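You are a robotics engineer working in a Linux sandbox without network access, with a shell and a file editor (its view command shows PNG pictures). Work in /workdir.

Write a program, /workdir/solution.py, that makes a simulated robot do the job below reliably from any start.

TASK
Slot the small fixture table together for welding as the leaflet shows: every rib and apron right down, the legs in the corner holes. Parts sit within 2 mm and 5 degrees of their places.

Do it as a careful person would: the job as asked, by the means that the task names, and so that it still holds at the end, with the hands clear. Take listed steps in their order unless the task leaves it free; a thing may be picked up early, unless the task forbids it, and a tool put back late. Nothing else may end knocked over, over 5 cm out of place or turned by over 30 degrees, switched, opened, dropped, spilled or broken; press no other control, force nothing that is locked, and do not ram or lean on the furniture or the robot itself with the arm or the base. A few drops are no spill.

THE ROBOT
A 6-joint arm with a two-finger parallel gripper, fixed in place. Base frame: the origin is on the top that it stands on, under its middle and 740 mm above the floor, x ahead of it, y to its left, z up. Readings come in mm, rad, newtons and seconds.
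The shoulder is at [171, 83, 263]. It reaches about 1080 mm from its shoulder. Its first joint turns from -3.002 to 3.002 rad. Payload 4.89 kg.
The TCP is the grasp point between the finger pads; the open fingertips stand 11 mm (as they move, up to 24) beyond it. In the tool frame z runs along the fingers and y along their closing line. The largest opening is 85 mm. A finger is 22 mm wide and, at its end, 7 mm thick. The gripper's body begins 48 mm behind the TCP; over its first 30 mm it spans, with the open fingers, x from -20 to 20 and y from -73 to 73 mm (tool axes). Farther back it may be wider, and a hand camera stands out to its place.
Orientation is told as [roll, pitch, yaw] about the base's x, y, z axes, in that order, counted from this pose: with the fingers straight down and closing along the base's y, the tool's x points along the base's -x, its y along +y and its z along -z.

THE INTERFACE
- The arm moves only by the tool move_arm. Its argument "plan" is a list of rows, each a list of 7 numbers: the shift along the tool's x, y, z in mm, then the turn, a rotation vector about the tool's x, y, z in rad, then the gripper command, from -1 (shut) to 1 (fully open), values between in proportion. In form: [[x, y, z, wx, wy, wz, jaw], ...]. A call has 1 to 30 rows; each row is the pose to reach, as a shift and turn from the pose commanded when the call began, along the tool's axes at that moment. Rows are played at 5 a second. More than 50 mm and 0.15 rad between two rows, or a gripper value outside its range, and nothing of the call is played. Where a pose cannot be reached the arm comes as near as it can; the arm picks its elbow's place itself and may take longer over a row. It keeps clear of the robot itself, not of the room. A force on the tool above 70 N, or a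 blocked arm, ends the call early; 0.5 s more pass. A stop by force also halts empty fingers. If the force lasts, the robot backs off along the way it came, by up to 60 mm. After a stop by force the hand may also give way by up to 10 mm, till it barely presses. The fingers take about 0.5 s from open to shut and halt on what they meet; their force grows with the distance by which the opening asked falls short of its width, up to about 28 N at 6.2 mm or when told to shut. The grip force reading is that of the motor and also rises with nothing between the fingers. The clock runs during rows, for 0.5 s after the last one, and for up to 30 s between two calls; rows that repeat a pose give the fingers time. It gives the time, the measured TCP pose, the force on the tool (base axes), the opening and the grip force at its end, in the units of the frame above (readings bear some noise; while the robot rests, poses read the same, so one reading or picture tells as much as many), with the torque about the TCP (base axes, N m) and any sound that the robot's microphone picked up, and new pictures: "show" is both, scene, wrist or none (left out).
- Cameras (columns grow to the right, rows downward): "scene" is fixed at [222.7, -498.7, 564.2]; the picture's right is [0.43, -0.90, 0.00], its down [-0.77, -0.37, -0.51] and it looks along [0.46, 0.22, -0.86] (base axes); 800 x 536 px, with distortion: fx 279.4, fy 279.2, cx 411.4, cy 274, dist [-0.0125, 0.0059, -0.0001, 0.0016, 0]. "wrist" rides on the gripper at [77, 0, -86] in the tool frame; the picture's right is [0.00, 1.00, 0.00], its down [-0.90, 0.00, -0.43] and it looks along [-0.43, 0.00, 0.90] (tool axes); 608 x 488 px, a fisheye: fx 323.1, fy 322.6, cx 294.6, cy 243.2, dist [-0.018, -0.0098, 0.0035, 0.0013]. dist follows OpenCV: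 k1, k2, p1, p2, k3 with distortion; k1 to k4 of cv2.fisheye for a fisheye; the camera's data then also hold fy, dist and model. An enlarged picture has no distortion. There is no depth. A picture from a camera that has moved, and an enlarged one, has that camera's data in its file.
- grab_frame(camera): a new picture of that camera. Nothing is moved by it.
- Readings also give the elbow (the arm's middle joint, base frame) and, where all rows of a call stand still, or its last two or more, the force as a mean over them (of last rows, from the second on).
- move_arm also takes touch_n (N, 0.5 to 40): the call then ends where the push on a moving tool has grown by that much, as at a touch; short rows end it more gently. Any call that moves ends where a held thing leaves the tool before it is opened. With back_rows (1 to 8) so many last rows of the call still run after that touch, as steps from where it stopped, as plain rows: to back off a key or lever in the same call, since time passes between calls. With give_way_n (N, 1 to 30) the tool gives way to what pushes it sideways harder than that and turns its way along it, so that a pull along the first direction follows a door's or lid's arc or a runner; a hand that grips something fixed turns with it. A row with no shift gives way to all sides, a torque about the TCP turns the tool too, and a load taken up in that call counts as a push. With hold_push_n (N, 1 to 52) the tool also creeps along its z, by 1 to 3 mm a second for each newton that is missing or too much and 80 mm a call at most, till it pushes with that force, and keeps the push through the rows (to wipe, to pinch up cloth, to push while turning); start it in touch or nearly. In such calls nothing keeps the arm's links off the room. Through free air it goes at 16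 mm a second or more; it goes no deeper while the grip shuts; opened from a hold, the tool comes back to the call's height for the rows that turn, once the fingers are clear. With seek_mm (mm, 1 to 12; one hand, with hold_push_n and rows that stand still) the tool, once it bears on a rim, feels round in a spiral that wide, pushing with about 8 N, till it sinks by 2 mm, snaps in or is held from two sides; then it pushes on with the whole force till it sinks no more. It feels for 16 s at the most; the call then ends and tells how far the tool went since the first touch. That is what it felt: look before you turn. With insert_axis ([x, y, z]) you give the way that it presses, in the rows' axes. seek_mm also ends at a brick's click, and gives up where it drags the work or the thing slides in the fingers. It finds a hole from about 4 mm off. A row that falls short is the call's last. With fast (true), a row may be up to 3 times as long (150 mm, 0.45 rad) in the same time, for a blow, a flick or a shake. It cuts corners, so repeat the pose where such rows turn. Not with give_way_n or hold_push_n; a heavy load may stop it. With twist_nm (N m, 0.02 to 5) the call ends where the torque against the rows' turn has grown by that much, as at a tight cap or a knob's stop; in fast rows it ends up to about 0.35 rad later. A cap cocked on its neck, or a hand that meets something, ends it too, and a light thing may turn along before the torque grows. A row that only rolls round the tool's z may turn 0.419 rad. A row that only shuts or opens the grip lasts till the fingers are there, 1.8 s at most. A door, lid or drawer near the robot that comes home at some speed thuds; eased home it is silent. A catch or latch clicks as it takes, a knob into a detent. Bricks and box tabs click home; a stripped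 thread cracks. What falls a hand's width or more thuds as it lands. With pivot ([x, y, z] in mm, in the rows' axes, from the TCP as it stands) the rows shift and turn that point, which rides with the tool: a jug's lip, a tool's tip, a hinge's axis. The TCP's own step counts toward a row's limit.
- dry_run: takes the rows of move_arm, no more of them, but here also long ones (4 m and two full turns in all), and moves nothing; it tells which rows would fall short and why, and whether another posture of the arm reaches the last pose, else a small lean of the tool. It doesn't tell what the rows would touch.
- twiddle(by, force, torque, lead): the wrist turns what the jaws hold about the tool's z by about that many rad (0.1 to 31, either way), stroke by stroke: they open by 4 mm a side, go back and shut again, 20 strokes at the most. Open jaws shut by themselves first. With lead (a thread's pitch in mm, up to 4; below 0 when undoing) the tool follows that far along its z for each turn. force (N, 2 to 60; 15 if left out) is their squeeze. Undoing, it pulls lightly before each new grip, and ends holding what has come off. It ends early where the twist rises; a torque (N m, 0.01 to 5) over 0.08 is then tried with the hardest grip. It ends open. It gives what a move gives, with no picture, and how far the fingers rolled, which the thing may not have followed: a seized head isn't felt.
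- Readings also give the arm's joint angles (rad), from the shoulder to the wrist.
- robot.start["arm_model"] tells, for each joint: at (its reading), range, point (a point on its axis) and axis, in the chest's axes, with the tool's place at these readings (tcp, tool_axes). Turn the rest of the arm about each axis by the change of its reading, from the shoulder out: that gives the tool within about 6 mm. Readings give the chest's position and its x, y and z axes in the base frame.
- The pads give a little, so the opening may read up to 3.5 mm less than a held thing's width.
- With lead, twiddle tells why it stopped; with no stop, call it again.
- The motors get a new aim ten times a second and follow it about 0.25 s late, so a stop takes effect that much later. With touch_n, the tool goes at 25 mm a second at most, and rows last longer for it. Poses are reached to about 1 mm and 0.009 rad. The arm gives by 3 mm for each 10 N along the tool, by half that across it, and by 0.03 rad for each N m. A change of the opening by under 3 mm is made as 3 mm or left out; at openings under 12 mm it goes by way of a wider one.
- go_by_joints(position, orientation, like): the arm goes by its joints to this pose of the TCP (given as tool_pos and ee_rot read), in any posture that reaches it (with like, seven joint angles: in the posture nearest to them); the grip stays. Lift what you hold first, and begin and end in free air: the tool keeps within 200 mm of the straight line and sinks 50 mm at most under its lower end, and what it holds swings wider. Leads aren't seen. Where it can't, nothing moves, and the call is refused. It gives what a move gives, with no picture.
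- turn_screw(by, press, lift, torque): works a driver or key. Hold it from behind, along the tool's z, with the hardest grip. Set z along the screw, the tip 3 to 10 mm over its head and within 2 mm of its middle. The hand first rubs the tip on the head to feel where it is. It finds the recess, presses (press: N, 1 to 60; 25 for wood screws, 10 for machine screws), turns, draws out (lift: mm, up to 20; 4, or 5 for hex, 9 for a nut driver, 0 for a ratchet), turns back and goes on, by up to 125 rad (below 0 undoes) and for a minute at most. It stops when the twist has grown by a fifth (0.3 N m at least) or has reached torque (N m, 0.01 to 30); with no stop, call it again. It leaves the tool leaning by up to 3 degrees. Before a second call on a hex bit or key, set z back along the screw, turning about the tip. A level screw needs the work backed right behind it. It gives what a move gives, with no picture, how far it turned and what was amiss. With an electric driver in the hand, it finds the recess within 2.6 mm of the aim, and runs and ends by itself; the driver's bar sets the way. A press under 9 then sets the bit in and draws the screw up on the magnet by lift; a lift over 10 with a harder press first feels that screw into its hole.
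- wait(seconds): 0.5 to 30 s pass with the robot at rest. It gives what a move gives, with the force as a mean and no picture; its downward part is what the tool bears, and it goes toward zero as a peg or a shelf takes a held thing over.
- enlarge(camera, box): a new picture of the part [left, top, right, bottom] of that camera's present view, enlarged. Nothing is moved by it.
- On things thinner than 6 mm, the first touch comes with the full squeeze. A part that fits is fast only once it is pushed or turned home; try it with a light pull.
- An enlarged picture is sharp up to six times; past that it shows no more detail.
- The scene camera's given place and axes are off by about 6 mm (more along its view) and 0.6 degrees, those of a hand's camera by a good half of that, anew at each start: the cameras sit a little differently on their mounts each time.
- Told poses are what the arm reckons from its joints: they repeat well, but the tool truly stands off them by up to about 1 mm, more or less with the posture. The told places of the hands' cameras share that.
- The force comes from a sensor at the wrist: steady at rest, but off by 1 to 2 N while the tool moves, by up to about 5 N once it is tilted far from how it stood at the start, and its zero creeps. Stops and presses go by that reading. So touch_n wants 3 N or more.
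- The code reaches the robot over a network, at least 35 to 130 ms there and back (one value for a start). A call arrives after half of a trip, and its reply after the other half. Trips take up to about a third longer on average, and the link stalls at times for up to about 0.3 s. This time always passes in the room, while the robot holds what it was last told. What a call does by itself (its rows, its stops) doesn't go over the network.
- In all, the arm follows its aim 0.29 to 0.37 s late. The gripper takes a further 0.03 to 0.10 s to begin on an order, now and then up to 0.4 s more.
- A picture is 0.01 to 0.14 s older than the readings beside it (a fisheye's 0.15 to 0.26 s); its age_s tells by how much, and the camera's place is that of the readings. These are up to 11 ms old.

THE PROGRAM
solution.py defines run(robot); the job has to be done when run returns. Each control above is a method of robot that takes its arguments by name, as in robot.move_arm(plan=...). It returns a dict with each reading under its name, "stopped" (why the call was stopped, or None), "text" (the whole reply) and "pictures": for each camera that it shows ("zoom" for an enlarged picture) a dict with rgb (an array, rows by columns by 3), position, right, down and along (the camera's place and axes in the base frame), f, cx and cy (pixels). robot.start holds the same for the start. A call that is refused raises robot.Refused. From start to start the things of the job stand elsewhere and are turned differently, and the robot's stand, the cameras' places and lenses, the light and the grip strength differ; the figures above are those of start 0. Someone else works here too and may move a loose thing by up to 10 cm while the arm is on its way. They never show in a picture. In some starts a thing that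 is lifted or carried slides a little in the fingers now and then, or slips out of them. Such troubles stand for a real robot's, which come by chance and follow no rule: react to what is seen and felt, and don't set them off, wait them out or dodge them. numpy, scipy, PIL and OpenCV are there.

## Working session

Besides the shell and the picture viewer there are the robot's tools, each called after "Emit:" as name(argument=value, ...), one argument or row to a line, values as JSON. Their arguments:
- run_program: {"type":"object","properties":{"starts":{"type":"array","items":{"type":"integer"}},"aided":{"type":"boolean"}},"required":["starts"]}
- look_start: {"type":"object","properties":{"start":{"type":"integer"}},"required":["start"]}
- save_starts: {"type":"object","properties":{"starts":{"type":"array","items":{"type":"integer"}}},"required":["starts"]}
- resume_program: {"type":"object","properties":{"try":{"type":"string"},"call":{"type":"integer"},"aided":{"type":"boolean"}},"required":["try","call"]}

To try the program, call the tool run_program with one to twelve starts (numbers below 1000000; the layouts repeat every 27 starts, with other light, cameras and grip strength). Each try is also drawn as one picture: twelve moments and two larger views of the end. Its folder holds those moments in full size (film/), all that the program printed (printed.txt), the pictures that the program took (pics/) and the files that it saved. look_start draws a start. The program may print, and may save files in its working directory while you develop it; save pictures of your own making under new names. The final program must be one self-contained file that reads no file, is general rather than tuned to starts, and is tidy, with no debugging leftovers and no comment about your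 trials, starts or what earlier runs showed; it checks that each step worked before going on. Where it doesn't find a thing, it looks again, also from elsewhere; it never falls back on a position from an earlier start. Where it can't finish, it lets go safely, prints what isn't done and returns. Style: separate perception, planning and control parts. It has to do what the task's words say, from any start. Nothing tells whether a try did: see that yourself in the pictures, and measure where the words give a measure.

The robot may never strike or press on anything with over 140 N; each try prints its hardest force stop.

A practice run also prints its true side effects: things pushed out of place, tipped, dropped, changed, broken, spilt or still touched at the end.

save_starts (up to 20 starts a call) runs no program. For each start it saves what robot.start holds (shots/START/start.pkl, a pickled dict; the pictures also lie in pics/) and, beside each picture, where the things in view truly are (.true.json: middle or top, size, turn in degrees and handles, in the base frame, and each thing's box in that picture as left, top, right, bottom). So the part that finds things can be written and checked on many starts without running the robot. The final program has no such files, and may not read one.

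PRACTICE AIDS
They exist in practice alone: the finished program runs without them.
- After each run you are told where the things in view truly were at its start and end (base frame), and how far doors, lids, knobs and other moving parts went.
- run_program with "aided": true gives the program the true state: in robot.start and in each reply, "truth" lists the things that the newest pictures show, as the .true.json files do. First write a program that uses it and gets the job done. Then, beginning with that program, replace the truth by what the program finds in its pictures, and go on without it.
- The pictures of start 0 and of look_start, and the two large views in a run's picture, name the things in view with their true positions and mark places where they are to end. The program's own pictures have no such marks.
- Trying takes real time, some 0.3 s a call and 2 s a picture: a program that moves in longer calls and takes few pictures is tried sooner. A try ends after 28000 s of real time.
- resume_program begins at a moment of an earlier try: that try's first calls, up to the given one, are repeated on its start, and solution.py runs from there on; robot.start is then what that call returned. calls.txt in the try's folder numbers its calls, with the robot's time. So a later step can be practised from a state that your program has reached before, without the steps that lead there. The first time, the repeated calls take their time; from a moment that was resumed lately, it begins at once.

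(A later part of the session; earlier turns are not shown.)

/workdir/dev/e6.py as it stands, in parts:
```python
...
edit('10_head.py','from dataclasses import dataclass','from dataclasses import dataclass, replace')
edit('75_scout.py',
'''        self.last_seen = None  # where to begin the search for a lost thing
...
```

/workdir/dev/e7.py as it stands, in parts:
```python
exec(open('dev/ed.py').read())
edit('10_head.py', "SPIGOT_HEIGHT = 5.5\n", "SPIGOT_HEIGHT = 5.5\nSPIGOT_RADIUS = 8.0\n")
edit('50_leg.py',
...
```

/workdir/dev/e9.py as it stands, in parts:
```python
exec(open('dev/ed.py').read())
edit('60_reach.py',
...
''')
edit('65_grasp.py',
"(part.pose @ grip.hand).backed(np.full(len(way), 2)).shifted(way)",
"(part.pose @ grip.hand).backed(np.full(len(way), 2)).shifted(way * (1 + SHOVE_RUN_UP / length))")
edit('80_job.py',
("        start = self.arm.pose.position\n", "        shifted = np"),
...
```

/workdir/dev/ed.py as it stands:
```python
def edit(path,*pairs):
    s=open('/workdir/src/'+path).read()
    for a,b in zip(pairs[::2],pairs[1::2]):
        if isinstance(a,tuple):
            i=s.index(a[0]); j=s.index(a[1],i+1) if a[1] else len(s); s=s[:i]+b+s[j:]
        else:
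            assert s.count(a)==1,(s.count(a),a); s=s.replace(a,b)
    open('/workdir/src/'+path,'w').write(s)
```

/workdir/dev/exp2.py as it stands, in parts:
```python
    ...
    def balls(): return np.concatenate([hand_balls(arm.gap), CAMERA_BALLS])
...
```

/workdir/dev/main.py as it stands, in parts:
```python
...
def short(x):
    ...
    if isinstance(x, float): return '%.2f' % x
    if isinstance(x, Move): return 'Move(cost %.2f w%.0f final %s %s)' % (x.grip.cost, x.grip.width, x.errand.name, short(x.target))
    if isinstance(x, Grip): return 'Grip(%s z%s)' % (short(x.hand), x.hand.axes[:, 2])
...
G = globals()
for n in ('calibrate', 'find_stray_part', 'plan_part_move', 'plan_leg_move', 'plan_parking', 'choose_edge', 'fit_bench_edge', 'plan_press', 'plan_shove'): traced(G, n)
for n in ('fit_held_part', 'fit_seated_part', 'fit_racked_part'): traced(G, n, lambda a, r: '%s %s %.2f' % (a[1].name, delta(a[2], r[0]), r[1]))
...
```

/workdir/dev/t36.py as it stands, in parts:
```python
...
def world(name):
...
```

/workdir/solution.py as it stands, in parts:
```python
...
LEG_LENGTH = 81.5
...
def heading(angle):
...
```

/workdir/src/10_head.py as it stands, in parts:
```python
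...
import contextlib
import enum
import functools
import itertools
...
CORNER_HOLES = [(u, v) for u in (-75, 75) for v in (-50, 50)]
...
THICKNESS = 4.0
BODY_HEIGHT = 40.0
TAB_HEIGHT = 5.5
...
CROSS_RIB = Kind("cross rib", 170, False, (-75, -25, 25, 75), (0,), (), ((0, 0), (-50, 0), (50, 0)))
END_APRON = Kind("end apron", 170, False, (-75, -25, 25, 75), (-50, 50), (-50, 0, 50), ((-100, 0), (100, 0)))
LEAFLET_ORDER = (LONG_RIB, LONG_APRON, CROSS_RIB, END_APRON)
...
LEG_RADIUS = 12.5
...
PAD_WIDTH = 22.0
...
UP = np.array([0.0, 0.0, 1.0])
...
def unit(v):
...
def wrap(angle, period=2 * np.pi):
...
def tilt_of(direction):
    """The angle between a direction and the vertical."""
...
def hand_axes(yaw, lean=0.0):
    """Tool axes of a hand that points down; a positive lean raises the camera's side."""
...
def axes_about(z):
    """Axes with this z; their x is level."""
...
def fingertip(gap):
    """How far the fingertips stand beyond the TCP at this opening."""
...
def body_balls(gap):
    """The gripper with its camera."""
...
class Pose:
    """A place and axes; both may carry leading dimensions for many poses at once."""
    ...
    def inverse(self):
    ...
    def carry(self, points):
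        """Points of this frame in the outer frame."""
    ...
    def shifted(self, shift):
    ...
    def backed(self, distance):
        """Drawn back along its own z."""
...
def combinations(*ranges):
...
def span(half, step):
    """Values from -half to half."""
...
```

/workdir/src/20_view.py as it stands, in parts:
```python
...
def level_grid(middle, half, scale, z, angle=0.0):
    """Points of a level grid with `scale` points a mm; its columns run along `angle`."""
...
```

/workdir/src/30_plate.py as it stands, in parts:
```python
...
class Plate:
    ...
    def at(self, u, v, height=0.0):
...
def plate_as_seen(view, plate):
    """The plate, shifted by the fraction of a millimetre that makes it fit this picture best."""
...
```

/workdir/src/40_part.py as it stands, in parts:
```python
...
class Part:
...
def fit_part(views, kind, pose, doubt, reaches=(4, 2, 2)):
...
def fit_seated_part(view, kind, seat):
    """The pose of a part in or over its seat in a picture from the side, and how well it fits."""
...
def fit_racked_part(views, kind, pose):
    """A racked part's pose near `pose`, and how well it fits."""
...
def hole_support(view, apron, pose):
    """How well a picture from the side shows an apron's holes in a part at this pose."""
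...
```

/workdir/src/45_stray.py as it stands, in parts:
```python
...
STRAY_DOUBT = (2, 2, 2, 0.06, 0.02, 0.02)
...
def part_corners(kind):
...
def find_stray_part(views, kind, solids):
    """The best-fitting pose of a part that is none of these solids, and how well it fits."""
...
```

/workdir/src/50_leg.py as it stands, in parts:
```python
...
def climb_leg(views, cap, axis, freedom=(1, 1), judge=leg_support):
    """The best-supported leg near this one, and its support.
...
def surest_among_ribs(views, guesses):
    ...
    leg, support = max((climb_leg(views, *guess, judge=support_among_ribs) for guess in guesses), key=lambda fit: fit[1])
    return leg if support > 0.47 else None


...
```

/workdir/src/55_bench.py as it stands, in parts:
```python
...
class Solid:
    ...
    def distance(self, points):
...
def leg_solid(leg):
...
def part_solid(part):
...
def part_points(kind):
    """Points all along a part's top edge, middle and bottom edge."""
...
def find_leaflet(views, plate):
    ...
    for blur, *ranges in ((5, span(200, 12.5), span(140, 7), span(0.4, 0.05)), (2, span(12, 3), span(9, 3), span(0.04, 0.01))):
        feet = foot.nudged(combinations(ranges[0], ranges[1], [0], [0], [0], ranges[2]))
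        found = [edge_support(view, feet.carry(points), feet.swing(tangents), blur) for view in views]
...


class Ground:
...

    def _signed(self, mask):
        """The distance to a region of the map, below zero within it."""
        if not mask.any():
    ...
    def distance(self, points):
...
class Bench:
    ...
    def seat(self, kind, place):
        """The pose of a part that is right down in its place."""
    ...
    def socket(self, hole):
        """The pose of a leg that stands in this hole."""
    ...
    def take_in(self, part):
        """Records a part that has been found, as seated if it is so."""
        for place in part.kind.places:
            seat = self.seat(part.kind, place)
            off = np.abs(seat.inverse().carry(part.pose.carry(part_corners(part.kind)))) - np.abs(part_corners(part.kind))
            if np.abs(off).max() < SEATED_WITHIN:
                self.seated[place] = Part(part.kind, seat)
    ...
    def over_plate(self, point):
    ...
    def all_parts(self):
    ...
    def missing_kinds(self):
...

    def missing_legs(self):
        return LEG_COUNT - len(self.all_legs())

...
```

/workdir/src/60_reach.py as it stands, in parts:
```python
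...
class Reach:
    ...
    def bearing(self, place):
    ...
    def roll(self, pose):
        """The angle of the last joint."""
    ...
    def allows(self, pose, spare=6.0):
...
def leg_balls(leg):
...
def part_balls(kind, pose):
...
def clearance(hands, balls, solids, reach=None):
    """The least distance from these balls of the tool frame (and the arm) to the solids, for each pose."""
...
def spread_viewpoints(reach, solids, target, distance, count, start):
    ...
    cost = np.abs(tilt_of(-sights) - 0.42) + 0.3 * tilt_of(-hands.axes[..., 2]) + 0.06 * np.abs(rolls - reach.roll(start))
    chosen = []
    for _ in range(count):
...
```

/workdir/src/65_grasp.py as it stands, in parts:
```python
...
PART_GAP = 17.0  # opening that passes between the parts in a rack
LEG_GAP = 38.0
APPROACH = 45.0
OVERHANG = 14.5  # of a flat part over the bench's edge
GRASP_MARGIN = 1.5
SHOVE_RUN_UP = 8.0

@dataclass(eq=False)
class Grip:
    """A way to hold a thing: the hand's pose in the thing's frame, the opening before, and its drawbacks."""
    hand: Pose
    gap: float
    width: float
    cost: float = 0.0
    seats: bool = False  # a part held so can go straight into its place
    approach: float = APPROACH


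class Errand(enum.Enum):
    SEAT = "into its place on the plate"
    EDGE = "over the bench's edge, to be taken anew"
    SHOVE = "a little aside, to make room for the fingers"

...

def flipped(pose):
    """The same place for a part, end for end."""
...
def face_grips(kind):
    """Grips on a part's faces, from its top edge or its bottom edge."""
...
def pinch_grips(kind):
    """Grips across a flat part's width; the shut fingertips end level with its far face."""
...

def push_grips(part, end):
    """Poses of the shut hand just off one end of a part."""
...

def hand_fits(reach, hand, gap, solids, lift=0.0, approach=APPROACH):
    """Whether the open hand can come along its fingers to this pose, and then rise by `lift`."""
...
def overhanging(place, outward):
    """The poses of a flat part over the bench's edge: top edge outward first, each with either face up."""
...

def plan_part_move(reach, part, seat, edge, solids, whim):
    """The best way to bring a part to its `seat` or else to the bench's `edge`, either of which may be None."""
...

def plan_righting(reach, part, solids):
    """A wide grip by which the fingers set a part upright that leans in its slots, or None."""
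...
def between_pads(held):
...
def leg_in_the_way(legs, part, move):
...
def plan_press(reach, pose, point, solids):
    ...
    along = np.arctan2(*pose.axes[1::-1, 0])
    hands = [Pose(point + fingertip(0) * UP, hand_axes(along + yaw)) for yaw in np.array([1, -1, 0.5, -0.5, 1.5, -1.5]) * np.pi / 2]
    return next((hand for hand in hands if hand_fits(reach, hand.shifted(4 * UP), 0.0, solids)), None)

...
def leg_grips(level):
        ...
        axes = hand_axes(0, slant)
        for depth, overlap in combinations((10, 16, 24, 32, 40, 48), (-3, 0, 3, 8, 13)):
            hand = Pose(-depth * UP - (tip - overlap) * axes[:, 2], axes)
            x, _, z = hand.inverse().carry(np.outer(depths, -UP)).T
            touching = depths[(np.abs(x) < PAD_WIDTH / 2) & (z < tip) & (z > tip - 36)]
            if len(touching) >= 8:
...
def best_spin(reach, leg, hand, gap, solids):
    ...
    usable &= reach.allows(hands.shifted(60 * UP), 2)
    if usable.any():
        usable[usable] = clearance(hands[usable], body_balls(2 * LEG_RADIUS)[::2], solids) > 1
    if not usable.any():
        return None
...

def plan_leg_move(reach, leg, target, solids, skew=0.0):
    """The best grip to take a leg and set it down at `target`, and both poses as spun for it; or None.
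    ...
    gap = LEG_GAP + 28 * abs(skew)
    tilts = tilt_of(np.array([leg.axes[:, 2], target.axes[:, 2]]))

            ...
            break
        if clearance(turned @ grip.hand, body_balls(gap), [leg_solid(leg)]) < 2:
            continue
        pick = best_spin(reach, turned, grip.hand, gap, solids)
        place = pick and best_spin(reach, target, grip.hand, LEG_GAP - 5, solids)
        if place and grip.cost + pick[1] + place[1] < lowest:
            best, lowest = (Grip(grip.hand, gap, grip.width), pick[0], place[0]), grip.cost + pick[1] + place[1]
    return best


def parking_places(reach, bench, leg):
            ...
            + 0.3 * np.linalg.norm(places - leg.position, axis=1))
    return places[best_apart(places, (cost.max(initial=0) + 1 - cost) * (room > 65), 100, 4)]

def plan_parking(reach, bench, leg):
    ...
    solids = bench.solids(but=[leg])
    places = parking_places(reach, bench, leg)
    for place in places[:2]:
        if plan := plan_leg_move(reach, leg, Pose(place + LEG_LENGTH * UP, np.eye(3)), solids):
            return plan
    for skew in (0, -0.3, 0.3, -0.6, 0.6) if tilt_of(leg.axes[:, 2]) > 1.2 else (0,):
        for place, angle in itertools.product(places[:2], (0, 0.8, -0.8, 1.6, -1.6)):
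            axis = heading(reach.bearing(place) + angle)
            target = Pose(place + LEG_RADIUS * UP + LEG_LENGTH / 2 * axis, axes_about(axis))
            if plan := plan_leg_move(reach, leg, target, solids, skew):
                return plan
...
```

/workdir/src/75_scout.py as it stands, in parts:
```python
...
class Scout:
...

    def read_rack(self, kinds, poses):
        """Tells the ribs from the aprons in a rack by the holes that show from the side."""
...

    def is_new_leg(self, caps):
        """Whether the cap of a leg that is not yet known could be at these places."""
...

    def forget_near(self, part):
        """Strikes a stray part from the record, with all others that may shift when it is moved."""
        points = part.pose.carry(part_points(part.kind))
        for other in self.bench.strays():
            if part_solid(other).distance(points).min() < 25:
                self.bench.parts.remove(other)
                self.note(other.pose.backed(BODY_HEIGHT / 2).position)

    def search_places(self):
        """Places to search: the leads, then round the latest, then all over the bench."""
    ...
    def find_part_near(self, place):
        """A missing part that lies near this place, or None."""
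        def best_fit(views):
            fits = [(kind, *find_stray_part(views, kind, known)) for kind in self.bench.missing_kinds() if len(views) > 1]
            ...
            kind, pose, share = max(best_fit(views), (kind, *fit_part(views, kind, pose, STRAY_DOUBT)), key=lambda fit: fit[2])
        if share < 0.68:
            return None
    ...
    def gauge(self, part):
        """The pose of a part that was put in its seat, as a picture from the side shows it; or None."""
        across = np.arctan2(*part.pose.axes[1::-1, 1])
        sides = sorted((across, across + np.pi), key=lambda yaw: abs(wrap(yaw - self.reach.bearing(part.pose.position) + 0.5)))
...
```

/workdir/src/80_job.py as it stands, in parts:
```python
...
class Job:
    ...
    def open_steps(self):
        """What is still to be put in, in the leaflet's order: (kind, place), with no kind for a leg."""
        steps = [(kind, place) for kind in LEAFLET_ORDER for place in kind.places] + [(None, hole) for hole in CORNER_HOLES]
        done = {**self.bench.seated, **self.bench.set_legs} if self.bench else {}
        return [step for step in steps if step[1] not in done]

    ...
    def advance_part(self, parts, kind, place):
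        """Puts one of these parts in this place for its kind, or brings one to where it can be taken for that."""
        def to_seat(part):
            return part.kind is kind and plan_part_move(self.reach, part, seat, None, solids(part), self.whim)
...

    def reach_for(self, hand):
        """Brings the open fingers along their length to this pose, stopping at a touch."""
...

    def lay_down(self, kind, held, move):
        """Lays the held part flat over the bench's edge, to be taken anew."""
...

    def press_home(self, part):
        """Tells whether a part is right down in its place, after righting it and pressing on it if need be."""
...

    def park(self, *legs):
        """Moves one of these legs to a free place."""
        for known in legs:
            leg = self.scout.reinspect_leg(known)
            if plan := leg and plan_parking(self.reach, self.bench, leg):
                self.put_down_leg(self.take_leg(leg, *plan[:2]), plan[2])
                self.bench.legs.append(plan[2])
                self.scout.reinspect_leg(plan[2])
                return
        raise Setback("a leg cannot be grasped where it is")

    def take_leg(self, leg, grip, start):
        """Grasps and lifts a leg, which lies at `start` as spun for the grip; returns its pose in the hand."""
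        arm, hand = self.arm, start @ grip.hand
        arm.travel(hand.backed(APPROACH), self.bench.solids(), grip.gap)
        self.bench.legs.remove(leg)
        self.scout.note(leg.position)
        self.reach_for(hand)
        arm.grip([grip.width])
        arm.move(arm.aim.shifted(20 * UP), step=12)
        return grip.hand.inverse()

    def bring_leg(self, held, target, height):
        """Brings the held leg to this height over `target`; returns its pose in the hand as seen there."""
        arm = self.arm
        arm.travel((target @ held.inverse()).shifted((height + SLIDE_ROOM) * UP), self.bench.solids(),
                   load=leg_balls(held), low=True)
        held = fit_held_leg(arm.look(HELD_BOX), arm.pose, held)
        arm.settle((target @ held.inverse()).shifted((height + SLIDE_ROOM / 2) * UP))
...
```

View /workdir/dev/a.png

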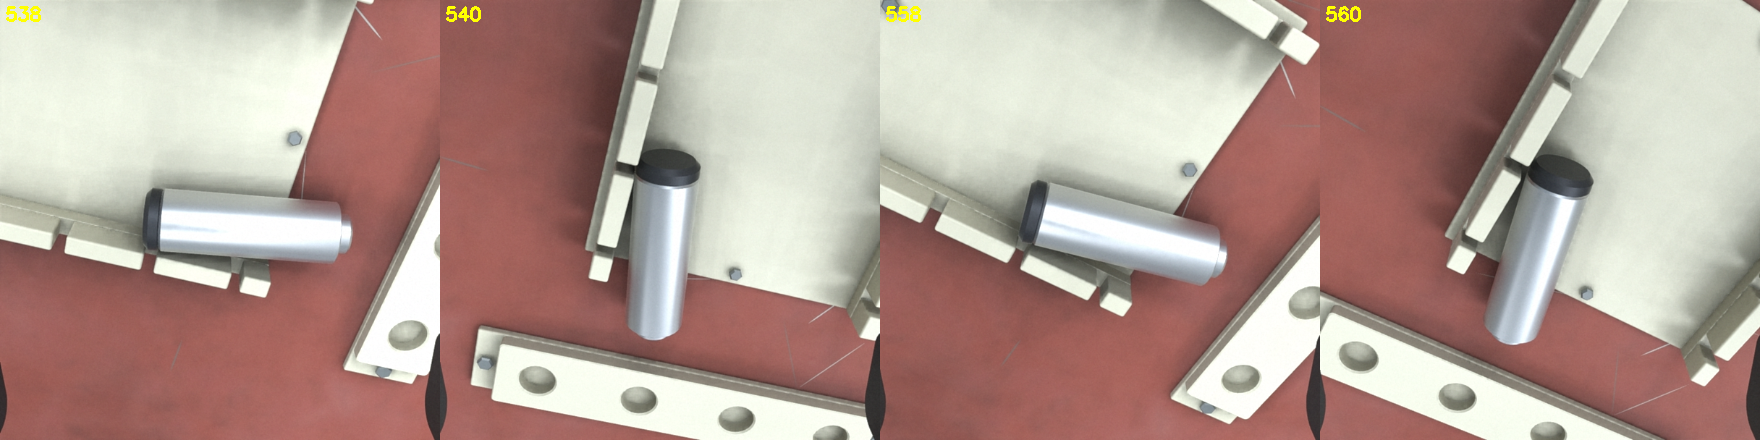

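```bash
cd /workdir; cat > dev/e10.py <<'E'
exec(open('dev/ed.py').read())
edit('10_head.py', "import enum\n", "")
edit('65_grasp.py',
('class Errand(enum.Enum):', 'def flipped('),
'''@dataclass(eq=False)
class Move:
    """A grip on a part, and the pose that the part is to get by it."""
    grip: Grip
    target: Pose


@dataclass(eq=False)
class Shove:
    """The pose of the shut hand just off one end of a lying thing, and how that thing is to slide."""
    hand: Pose
    shift: np.ndarray


''',
('def push_grips(part, end):', 'def hand_fits('), '',
('def plan_part_move(', 'def plan_righting('),
'''def plan_seating(reach, part, seat, solids, whim):
    """The best way to bring a part straight to its seat, or None."""
    for grip in fitting_grips(reach, part, (grip for grip in face_grips(part.kind) if grip.seats), solids, whim):
        for target in sorted((seat, flipped(seat)), key=lambda pose: abs(reach.roll(pose @ grip.hand) + 0.5)):
            if hand_fits(reach, target @ grip.hand, PART_GAP, solids, 70):
                return Move(grip, target)
    return None


def plan_laying(reach, part, edge, solids, whim):
    """The best way to lay a part flat over the bench's edge, where it can be taken anew; or None."""
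    for grip in fitting_grips(reach, part, [*face_grips(part.kind), *pinch_grips(part.kind)], solids, whim):
        for target in overhanging(*edge):
            hand = (target @ grip.hand).shifted(2 * UP * (grip.width > THICKNESS))
            if hand_fits(reach, hand, grip.gap, solids, 60, grip.approach):
                return Move(grip, target)
    return None


def pushing_hands(body, outward):
    """Poses of the shut hand just off this end of a long solid, the best first."""
    tip = body.pose.position + (max(body.half) + SHOVE_RUN_UP + 9) * outward
    for lean, quarters in combinations((0, -0.3, 0.3), (1, -1, 0, 2)):
        axes = hand_axes(np.arctan2(outward[1], outward[0]) + quarters * np.pi / 2, lean)
        yield Pose(tip + PAD_WIDTH / 2 * abs(lean) * UP - fingertip(0) * axes[:, 2], axes)


def shoves(reach, body, balls, solids):
    """The ways to slide a lying thing lengthwise; it is given as a solid and as balls."""
    for end, length in combinations((-1, 1), (20, 35, 55, 80, 110)):
        outward = end * body.pose.axes[:, np.argmax(body.half)]
        way = np.outer(np.linspace(0, -length, 12), unit(outward * [1, 1, 0]))
        room = np.array([(solid.distance(balls[:, :3] + way[:, None] + UP) - balls[:, 3]).min(1) for solid in solids])
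        if abs(outward[2]) > 0.7 or (room.min(1) < np.minimum(room[:, 0], 0) - 1.5).any():
            continue
        for hand in pushing_hands(body, outward):
            hands = hand.backed(np.full(len(way), 2)).shifted(way * (1 + SHOVE_RUN_UP / length))
            if (hand_fits(reach, hand, 0.0, [*solids, body], 60) and reach.allows(hands).all()
                    and clearance(hands, body_balls(0.0), solids, reach).min() > 0.5):
                yield Shove(hand, way[-1])
                break


def plan_part_shove(reach, part, solids, whim):
    """A push that slides a part out from beside whatever keeps the fingers off it, or None."""
    def cost(shove):
        middles = (grip for grip in pinch_grips(part.kind) if grip.cost < 2.2)
        easiest = next(fitting_grips(reach, Part(part.kind, part.pose.shifted(shove.shift)), middles, solids), None)
        return (easiest.cost if easiest else 4) + np.linalg.norm(shove.shift) / 100 + 3 * whim()

    return min(shoves(reach, part_solid(part), part_balls(part.kind, part.pose), solids), key=cost, default=None)


def plan_leg_shove(reach, leg, solids, whim):
    """The same for a leg."""
    flanks = Pose(leg.position, axes_about(leg.axes[:, 2])).carry(combinations((-28, 28), [0], np.arange(-70, 0, 10)))

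    def cost(shove):
        hemmed = np.any([solid.distance(flanks + shove.shift) < 8 for solid in solids], 0).reshape(2, -1).any(0)
        return 4 * hemmed.mean() + np.linalg.norm(shove.shift) / 100 + 3 * whim()

    return min(shoves(reach, leg_solid(leg), leg_balls(leg), solids), key=cost, default=None)


''',
"(10, 16, 24, 32, 40, 48), (-3, 0, 3, 8, 13)", "(10, 16, 24, 32, 40, 48, 58, 68), (-3, 0, 3, 8, 13)",
"(z < tip) & (z > tip - 36)", "(z < tip - 2) & (z > tip - 36)",
('    hands = [Pose(point + fingertip(0)', '    return next((hand for hand in hands'),
'''    hands = [Pose(point + fingertip(0) * UP, hand_axes(along + eighths * np.pi / 4))
             for eighths in (2, -2, 1, -1, 3, -3)]
''')
edit('80_job.py',
("        steps = [(kind, place) for kind in LEAFLET_ORDER", "        done ="),
'''        steps = [(kind, place) for kind in LEAFLET_ORDER for place in kind.places]
        steps += [(None, hole) for hole in CORNER_HOLES]
''',
("        def to_seat(part):", "    def reach_for("),
'''        actions = [lambda part: part.kind is kind and self.seat_part(part, place), self.lay_on_edge, self.shove_part]
        for action in reversed(actions) if self.setbacks in (3, 6) else actions:
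            if any(map(action, parts)):
                return
        for part in parts:
            self.scout.forget_near(part)
        raise Setback("no part that is wanted lies where it can be grasped")

    def seat_part(self, part, place):
        """Takes a part straight to its place; tells whether there is a way to do so."""
        bench = self.bench
        solids = bench.solids(but=[part, *bench.legs])
        move = plan_seating(self.reach, part, bench.seat(part.kind, place), solids, self.whim)
        if move and not self.make_way(part, move):
            self.slot_in(part.kind, place, self.take_part(part, move.grip), move.target)
            if not self.press_home(bench.seated[place]):
                self.unseat(place)
        return bool(move)

    def lay_on_edge(self, part):
        """Lays a stray part flat over the bench's edge, to be taken anew; tells whether there is a way to do so."""
        arm, bench = self.arm, self.bench
        edge = not part.racked and self.scout.find_edge(part)
        move = edge and plan_laying(self.reach, part, edge, bench.solids(but=[part, *bench.legs]), self.whim)
        if move and not self.make_way(part, move):
            held = self.take_part(part, move.grip)
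            hand = move.target @ held.inverse()
            arm.travel(hand.shifted(30 * UP), bench.solids(), load=part_balls(part.kind, held))
            arm.feel(hand.shifted(-3 * UP), 4, step=2.5)
            self.release(move.grip.gap, move.grip.approach)
            self.scout.note(move.target.backed(BODY_HEIGHT / 2).position)
        return bool(move)

    def shove_part(self, part):
        """Slides a stray part a little aside; tells whether there is a way to do so."""
        shove = not part.racked and plan_part_shove(self.reach, part, self.bench.solids(but=[part]), self.whim)
        if shove:
            self.arm.travel(shove.hand.backed(APPROACH), self.bench.solids(), 0.0)
            self.scout.forget_near(part)
            self.push(shove)
            self.shaken |= self.bench.over_plate(part.pose.position)
        return bool(shove)

    def make_way(self, part, move):
        """Puts a leg aside that is in the way of this move; tells whether there was one."""
        if leg := leg_in_the_way(self.bench.legs, part, move):
            self.park(leg)
        return bool(leg)

    def take_part(self, part, grip):
        """Grasps and lifts a part; returns its pose in the hand."""
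        arm, pose = self.arm, part.pose
        arm.travel((pose @ grip.hand).backed(80 if part.racked else grip.approach), self.bench.solids(), grip.gap)
        self.scout.forget_near(part)
        if part.racked:
            pose, share = fit_racked_part([arm.look(AHEAD_BOX)], part.kind, pose)
            if share < 0.55:
                raise Setback(f"the {part.kind.name} has left its rack")
        if grip.width == THICKNESS:
            self.reach_for(pose @ grip.hand)
            arm.grip([THICKNESS])
            held = between_pads(arm.pose.inverse() @ pose)
        else:
            self.touch_down(pose @ grip.hand, max(fingertip(grip.width) - fingertip(grip.gap), 1.5))
            arm.grip([BODY_HEIGHT, BODY_HEIGHT + TAB_HEIGHT])
            held = grip.hand.inverse().backed((grip.width - arm.gap) / 2)
        if arm.feel(arm.aim.shifted(25 * UP), 20, step=5):
            raise Setback(f"the {part.kind.name} is stuck")
        return held

    def touch_down(self, hand, retreat):
        """Brings the fingers to this pose, or to `retreat` short of what their tips meet there."""
        self.reach_for(hand.backed(4))
        if self.arm.feel(hand.backed(-retreat - 1.5), 3.5, step=1.5):
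            self.arm.move(self.arm.aim.backed(retreat))

    def push(self, shove):
        """Lowers the shut fingers off the end of a lying thing and slides it along."""
        arm = self.arm
        self.touch_down(shove.hand, 1.5)
        start = arm.pose.position
        arm.feel(arm.aim.shifted(shove.shift + SHOVE_RUN_UP * unit(shove.shift)), 12)
        gone = np.linalg.norm(arm.pose.position - start)
        arm.move(arm.aim.shifted(-4 * unit(shove.shift)).backed(APPROACH), step=15)
        if gone < SHOVE_RUN_UP + 5:
            raise Setback("a stray thing does not slide")

''',
("    def lay_down(self, kind, held, move):", "    def press_home("), "",
("    def park(self, *legs):", "    def take_leg("),
'''    def park(self, *legs):
        """Moves one of these legs to a free place, or else slides one out from beside what hems it in."""
        legs = [leg for leg in map(self.scout.reinspect_leg, legs) if leg]
        actions = [self.put_aside, self.shove_leg]
        for action in reversed(actions) if self.setbacks in (2, 4, 6) else actions:
            if any(map(action, legs)):
                return
        raise Setback("a leg cannot be grasped where it is")

    def put_aside(self, leg):
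        """Takes a leg to a free place; tells whether there is a way to do so."""
        if plan := plan_parking(self.reach, self.bench, leg):
            grip, start, target = plan
            self.put_down_leg(self.take_leg(leg, grip, start), target)
            self.bench.legs.append(target)
            self.scout.reinspect_leg(target)
        return bool(plan)

    def shove_leg(self, leg):
        """Slides a lying leg lengthwise; tells whether there is a way to do so."""
        if shove := plan_leg_shove(self.reach, leg, self.bench.solids(but=[leg]), self.whim):
            self.arm.travel(shove.hand.backed(APPROACH), self.bench.solids(), 0.0)
            self.bench.legs.remove(leg)
            self.scout.note(leg.position + shove.shift)
            self.push(shove)
        return bool(shove)

''')
edit('75_scout.py',
("    def forget_near(self, part):", "    def search_places("),
'''    def forget_near(self, part):
        """Strikes a loose part from the record, with all stray ones that may shift when it is moved."""
        points = part.pose.carry(part_points(part.kind))
        for other in list(self.bench.parts):
            if other is part or not other.racked and part_solid(other).distance(points).min() < 25:
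                self.bench.parts.remove(other)
                self.note(other.pose.backed(BODY_HEIGHT / 2).position)

''')
E
python dev/e10.py; awk 'length>120{print FILENAME":"FNR": "$0}' src/*.py
```

```text
src/50_leg.py:189:     columns = level_grid(plate.centre, half, 0.5, 0, plate.yaw)[:, :, None] + np.outer(np.arange(LEG_RADIUS, 100, rise), UP)
src/50_leg.py:210:     leg, support = max((climb_leg(views, *guess, judge=support_among_ribs) for guess in guesses), key=lambda fit: fit[1])
src/55_bench.py:59:     for blur, *ranges in ((5, span(200, 12.5), span(140, 7), span(0.4, 0.05)), (2, span(12, 3), span(9, 3), span(0.04, 0.01))):
src/55_bench.py:101:         self.off_bench, self.off_unknown, self.into_large = self._signed(bench), self._signed(unknown), -self._signed(large)
src/55_bench.py:179:             off = np.abs(seat.inverse().carry(part.pose.carry(part_corners(part.kind)))) - np.abs(part_corners(part.kind))
src/55_bench.py:206:         return [kind for kind in LEAFLET_ORDER if sum(part.kind is kind for part in self.all_parts()) < len(kind.places)]
src/60_reach.py:195:     cost = np.abs(tilt_of(-sights) - 0.42) + 0.3 * tilt_of(-hands.axes[..., 2]) + 0.06 * np.abs(rolls - reach.roll(start))
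src/75_scout.py:131:                 if len(found) > len(parts) and all(sum(p.kind is kind for p in found) <= len(kind.places) for kind in kinds):
src/75_scout.py:243:             fits = [(kind, *find_stray_part(views, kind, known)) for kind in self.bench.missing_kinds() if len(views) > 1]
src/75_scout.py:251:             kind, pose, share = max(best_fit(views), (kind, *fit_part(views, kind, pose, STRAY_DOUBT)), key=lambda fit: fit[2])
src/75_scout.py:271:         sides = sorted((across, across + np.pi), key=lambda yaw: abs(wrap(yaw - self.reach.bearing(part.pose.position) + 0.5)))
```

```bash
cd /workdir; cat > dev/e11.py <<'E'
exec(open('dev/ed.py').read())
edit('80_job.py',
'''        if leg := leg_in_the_way(self.bench.legs, part, move):
            self.park(leg)
        return bool(leg)
''','''        leg = leg_in_the_way(self.bench.legs, part, move)
        if fresh := leg and self.scout.reinspect_leg(leg):
            self.park(fresh)
        return bool(leg)
''',
"        legs = [leg for leg in map(self.scout.reinspect_leg, legs) if leg]\n", "")
edit('50_leg.py',
("    columns = level_grid(plate.centre, half", "    rest = "),
'''    levels = np.outer(np.arange(LEG_RADIUS, 100, rise), UP)
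    columns = level_grid(plate.centre, half, 0.5, 0, plate.yaw)[:, :, None] + levels
''',
("    leg, support = max((climb_leg(views, *guess", "    return leg if support > 0.47"),
'''    fits = [climb_leg(views, *guess, judge=support_among_ribs) for guess in guesses]
    leg, support = max(fits, key=lambda fit: fit[1])
''')
edit('55_bench.py',
("    for blur, *ranges in ((5,", "        feet = foot"),
'''    for blur, *ranges in ((5, span(200, 12.5), span(140, 7), span(0.4, 0.05)),
                          (2, span(12, 3), span(9, 3), span(0.04, 0.01))):
''',
("        self.off_bench, self.off_unknown, self.into_large = self._signed(bench)", "\n    def _signed"),
'''        self.off_bench, self.off_unknown = self._signed(bench), self._signed(unknown)
        self.into_large = -self._signed(large)
''',
('        for place in part.kind.places:\n            seat = self.seat(part.kind, place)', "            if np.abs(off).max()"),
'''        corners = part_corners(part.kind)
        for place in part.kind.places:
            seat = self.seat(part.kind, place)
            off = np.abs(seat.inverse().carry(part.pose.carry(corners))) - np.abs(corners)
''',
("        return [kind for kind in LEAFLET_ORDER if sum(", "\n    def missing_legs"),
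'''        counts = collections.Counter(part.kind for part in self.all_parts())
        return [kind for kind in LEAFLET_ORDER if counts[kind] < len(kind.places)]
''')
edit('60_reach.py',
("    cost = np.abs(tilt_of(-sights) - 0.42)", "    chosen = []"),
'''    cost = (np.abs(tilt_of(-sights) - 0.42) + 0.3 * tilt_of(-hands.axes[..., 2])
            + 0.06 * np.abs(rolls - reach.roll(start)))
''')
edit('75_scout.py',
("    def read_rack(self, kinds, poses):", "    def is_new_leg("),
'''    def side_views(self, pose, target, distance, leans):
        """Pictures of a part from one side and, if asked for, from the other; the handier side comes first."""
        across = np.arctan2(*pose.axes[1::-1, 1])
        for yaw in sorted((across, across + np.pi), key=lambda yaw: abs(wrap(yaw - self.reach.bearing(target) + 0.5))):
            if view := self.look_at(target, distance, yaw + np.array([0, 0.3, -0.3]), leans, SIDE_BOX):
                yield view

    def read_rack(self, kinds, poses):
        """Tells the ribs from the aprons in a rack by the holes that show from the side."""
        rib, apron = kinds
        middle = np.mean([pose.position for pose in poses], 0) - 15 * UP
        parts = []
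        for view in self.side_views(poses[0], middle, 300, (-0.15, -0.05)):
            fits = [fit_racked_part([view], rib, pose) for pose in poses]
            found = [Part(apron if hole_support(view, apron, pose) > 0.17 else rib, pose, True)
                     for pose, share in fits if share > 0.35]
            counts = collections.Counter(part.kind for part in found)
            if len(found) > len(parts) and all(counts[kind] <= len(kind.places) for kind in kinds):
                parts = found
            if len(parts) == len(poses):
                break
        self.bench.parts += parts

''',
("        def best_fit(views):", "        if share < 0.68:"),
'''        def best_fit(views, *others):
            kinds = self.bench.missing_kinds() if len(views) > 1 else ()
            fits = [(kind, *find_stray_part(views, kind, known)) for kind in kinds]
            return max((*fits, *others), key=lambda fit: fit[2], default=(None, None, 0))

        known = [self.bench.fixtures[0], *map(part_solid, self.bench.all_parts())]
        views = self.look_round(place, 300, 3, WIDE_BOX)
        kind, pose, share = best_fit(views)
        if share > 0.45 and np.linalg.norm((middle := pose.backed(BODY_HEIGHT / 2).position) - place) > 45:
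            views = self.look_round(middle, 300, 3, WIDE_BOX) or views
            kind, pose, share = best_fit(views, (kind, *fit_part(views, kind, pose, STRAY_DOUBT)))
''',
("        across = np.arctan2(*part.pose.axes[1::-1, 1])", None),
'''        for view in self.side_views(part.pose, part.pose.position, 260, (-0.2, -0.1)):
            shift = plate_as_seen(view, self.bench.plate).centre - self.bench.plate.centre
            pose, share = fit_seated_part(view, part.kind, part.pose.shifted(shift))
            if share > 0.5:
                return pose
        return None


''')
E
python dev/e11.py; awk 'length>120{print FILENAME":"FNR": "$0}' src/*.py
python - <<'E'
s=open('/workdir/dev/main.py').read()
s=s.replace("'Move(cost %.2f w%.0f final %s %s)' % (x.grip.cost, x.grip.width, x.errand.name, short(x.target))","'Move(cost %.2f w%.0f %s)' % (x.grip.cost, x.grip.width, short(x.target))\n    if isinstance(x, Shove): return 'Shove(%s %s)' % (short(x.hand), x.shift)")
s=s.replace("'plan_part_move', 'plan_leg_move', ","'plan_seating', 'plan_laying', 'plan_leg_shove', ").replace("'plan_shove'","'plan_part_shove'")
open('/workdir/dev/main.py','w').write(s)
E
cat > dev/t47.py <<'E'
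__name__='x'; exec(open('dev/t36.py').read())
z=lambda:0.
def show(m): return m and (m.hand.position.round(),m.hand.axes[:,2].round(2),m.shift.round())
o,R,B=world('018_start100')
B.parts=[p for p in B.parts if p.kind is END_APRON]
for ns in ((176,178,180),(235,237,239)):
    pose,sh=find_stray_part([at(o,n) for n in ns],CROSS_RIB,[B.fixtures[0],*map(part_solid,B.all_parts())]); P=Part(CROSS_RIB,pose)
    t=time.time(); print(show(plan_part_shove(R,P,B.solids(B.legs),z)),time.time()-t)
o,R,B=world('019_start109'); B.parts=[]; B.legs=[]
for c,a in (((313.1,-754.4,15.1),(-.99,-.17,0)),((311,-752.5,15.5),(-1,0,0)),((260,-752.5,15.5),(-1,0,0))):
    L=Pose(np.array(c),axes_about(unit(a))); t=time.time(); p=plan_parking(R,B,L); print(p and (p[0].hand.position.round(),p[0].hand.axes[:,2].round(2),p[0].gap,p[2].position.round()),time.time()-t)
    t=time.time(); print(show(plan_leg_shove(R,L,B.solids(),z)),time.time()-t)
for l in world('019_start109')[2].legs[:4]:
    t=time.time(); p=plan_leg_move(R,l,B.socket((75,50)),B.solids()); print(p and p[0].hand.position.round(),time.time()-t)
E
python dev/t47.py
```

```text
(array([ 180., -316.,   55.]), array([ 0.,  0., -1.]), array([110.,  -0.,   0.])) 1.7407267093658447
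(array([ 200., -316.,   57.]), array([ 0.,  0., -1.]), array([80., -0., -0.])) 2.097184658050537
(array([-21.,  -0., -68.]), array([ 1.,  0., -0.]), 38.0, array([ 513., -404.,   12.])) 1.2905874252319336
None 0.043250322341918945
(array([-21.,  -0., -68.]), array([ 1.,  0., -0.]), 46.4, array([ 513., -404.,   12.])) 10.45163631439209
(array([ 294., -752.,   40.]), array([ 0.,  0., -1.]), array([20., -0., -0.])) 0.021886825561523438
(array([-21.,  -0., -10.]), array([ 1.,  0., -0.]), 54.8, array([ 513., -404.,   12.])) 14.629051923751831
(array([ 358., -752.,   40.]), array([ 0.,  0., -1.]), array([-110.,    0.,    0.])) 0.027642488479614258
[ -5.  -0. -20.] 0.03599882125854492
[ -0.  -0. -16.] 0.023380279541015625
[ -0.  -0. -16.] 0.025174379348754883
[ -0.  -0. -16.] 0.022705793380737305
```

```bash
cd /workdir; cat > dev/e12.py <<'E'
exec(open('dev/ed.py').read())
edit('65_grasp.py',
'''    if usable.any():
        usable[usable] = clearance(hands[usable], body_balls(2 * LEG_RADIUS)[::2], solids) > 1
''','''    for closing in np.arange(2 * LEG_RADIUS, gap - 8, 8):
        if usable.any():
            usable[usable] = clearance(hands[usable], body_balls(closing)[::2], solids) > 1
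''', "LEG_GAP - 5, solids)", "LEG_RELEASE_GAP, solids)", "LEG_GAP = 38.0\n", "LEG_GAP = 38.0\nLEG_RELEASE_GAP = 33.0\n",
"np.arange(2 * LEG_RADIUS, gap - 8, 8)", "np.arange(2 * LEG_RADIUS, gap - 6, 9)")
s=open('src/80_job.py').read().replace('LEG_GAP - 5','LEG_RELEASE_GAP'); open('src/80_job.py','w').write(s)
E
python dev/e12.py; python dev/t47.py | tail -10
```

```text
(array([-21.,  -0., -68.]), array([ 1.,  0., -0.]), 38.0, array([ 513., -404.,   12.])) 1.206291675567627
None 0.03996896743774414
(array([-21.,  -0., -68.]), array([ 1.,  0., -0.]), 46.4, array([ 513., -404.,   12.])) 9.910123825073242
(array([ 294., -752.,   40.]), array([ 0.,  0., -1.]), array([20., -0., -0.])) 0.019546985626220703
(array([-21.,  -0., -10.]), array([ 1.,  0., -0.]), 54.8, array([ 513., -404.,   12.])) 14.842100381851196
(array([ 358., -752.,   40.]), array([ 0.,  0., -1.]), array([-110.,    0.,    0.])) 0.028169870376586914
[ -5.  -0. -20.] 0.038216590881347656
[ -0.  -0. -16.] 0.02496194839477539
[ -0.  -0. -16.] 0.02689981460571289
[ -0.  -0. -16.] 0.02456498146057129
```

```bash
cd /workdir; grep -ln "skew" dev/*.py; grep -c plan_parking runs/*/trace.txt | grep -v ":0" | head -50 | tr '\n' ' '; echo; for f in runs/0*/trace.txt; do awk -v f=$f '/plan_leg_move None/{n++;next} /plan_parking \(/{if(n>12)print f,n,$0} !/plan_leg_move/{n=0}' $f; done | cut -c1-200
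```

```text
dev/e4.py
dev/e6.py
runs/013_start28/trace.txt:1 runs/013_start32/trace.txt:1 runs/013_start33/trace.txt:1 runs/013_start36/trace.txt:1 runs/013_start42/trace.txt:2 runs/013_start45/trace.txt:2 runs/014_start27/trace.txt:2 runs/016_start35/trace.txt:1 runs/016_start41/trace.txt:1 runs/017_start31/trace.txt:37 runs/018_start101/trace.txt:1 runs/018_start102/trace.txt:1 runs/018_start105/trace.txt:1 runs/018_start107/trace.txt:1 runs/019_start100/trace.txt:1 runs/019_start103/trace.txt:2 runs/019_start107/trace.txt:2 runs/019_start108/trace.txt:2 runs/019_start109/trace.txt:8 runs/019_start111/trace.txt:2 
runs/019_start109/trace.txt 22  540  1311 plan_parking (Grip(P[-23.3  -0.  -54.2] z[0.97 0.   0.26]), P[ 317.  -766.    15.1], P[ 512.6 -403.9   12.5]) [11.8s]
runs/019_start109/trace.txt 42  640  1544 plan_parking (Grip(P[20.4 -0.  -4.5] z[-0.97  0.   -0.26]), P[ 317.9 -773.6   14.6], P[ 512.6 -403.9   12.5]) [24.6s]
runs/019_start109/trace.txt 42  688  1680 plan_parking (Grip(P[20.4 -0.  -4.5] z[-0.97  0.   -0.26]), P[ 318.1 -773.7   14.7], P[ 512.6 -403.9   12.5]) [22.0s]
runs/019_start109/trace.txt 22  780  1906 plan_parking (Grip(P[ 20.9  -0.  -60.1] z[-0.87  0.    0.5 ]), P[ 319.7 -764.2   15.1], P[ 512.6 -403.9   12.5]) [11.8s]
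runs/019_start109/trace.txt 32  830  2026 plan_parking (Grip(P[ 23.3  -0.  -25.8] z[-0.97  0.   -0.26]), P[ 322.3 -728.7   15.9], P[ 512.6 -403.9   12.5]) [16.0s]
runs/019_start109/trace.txt 32  879  2145 plan_parking (Grip(P[-21.1  -0.  -16. ] z[ 1.  0. -0.]), P[ 334.3 -717.9   15.1], P[ 512.6 -403.9   12.5]) [18.2s]
```

```bash
cd /workdir; cat > dev/e13.py <<'E'
exec(open('dev/ed.py').read())
edit('65_grasp.py',
'''    for closing in np.arange(2 * LEG_RADIUS, gap - 6, 9):
        if usable.any():
            usable[usable] = clearance(hands[usable], body_balls(closing)[::2], solids) > 1
''','''    if usable.any():
        usable[usable] = clearance(hands[usable], body_balls(2 * LEG_RADIUS)[::2], solids) > 1
''',
("def plan_leg_move(", "    tilts = tilt_of(np.array([leg.axes"),
'''def plan_leg_move(reach, leg, target, solids):
    """The best grip to take a leg and set it down at `target`, and both poses as spun for it; or None."""
''',
("        if clearance(turned @ grip.hand", "    return best\n"),
'''        if clearance(leg @ grip.hand, body_balls(grip.gap), [leg_solid(leg)]) < 2:
            continue
        pick = best_spin(reach, leg, grip.hand, grip.gap, solids)
        place = pick and best_spin(reach, target, grip.hand, LEG_RELEASE_GAP, solids)
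        if place and grip.cost + pick[1] + place[1] < lowest:
            best, lowest = (grip, pick[0], place[0]), grip.cost + pick[1] + place[1]
''',
("    places = parking_places(reach, bench, leg)\n", None),
'''    places = parking_places(reach, bench, leg)
    targets = [Pose(place + LEG_LENGTH * UP, np.eye(3)) for place in places]
    for place, angle in itertools.product(places, (0, 0.8, -0.8, 1.6, -1.6)):
        axis = heading(reach.bearing(place) + angle)
        targets.append(Pose(place + LEG_RADIUS * UP + LEG_LENGTH / 2 * axis, axes_about(axis)))
    return next(filter(None, (plan_leg_move(reach, leg, target, solids) for target in targets)), None)


''',
"(room > 65), 100, 4)]", "(room > 65), 100, 2)]")
E
python dev/e13.py; python dev/t47.py | tail -10; cat src/*.py dev/main.py dev/drop.py > solution.py; sed -i 's/^DROP = .*/DROP = dict(part=0.05, leg=0.7, most=3)/' solution.py
```

```text
(array([-21.,  -0., -68.]), array([ 1.,  0., -0.]), 38.0, array([ 513., -404.,   12.])) 1.2096784114837646
None 0.04136180877685547
None 5.1369733810424805
(array([ 294., -752.,   40.]), array([ 0.,  0., -1.]), array([20., -0., -0.])) 0.019747018814086914
None 5.111595630645752
(array([ 358., -752.,   40.]), array([ 0.,  0., -1.]), array([-110.,    0.,    0.])) 0.027444124221801758
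[ -5.  -0. -20.] 0.034175872802734375
[ -0.  -0. -16.] 0.022168874740600586
[ -0.  -0. -16.] 0.02426600456237793
[ -0.  -0. -16.] 0.022111892700195312
```

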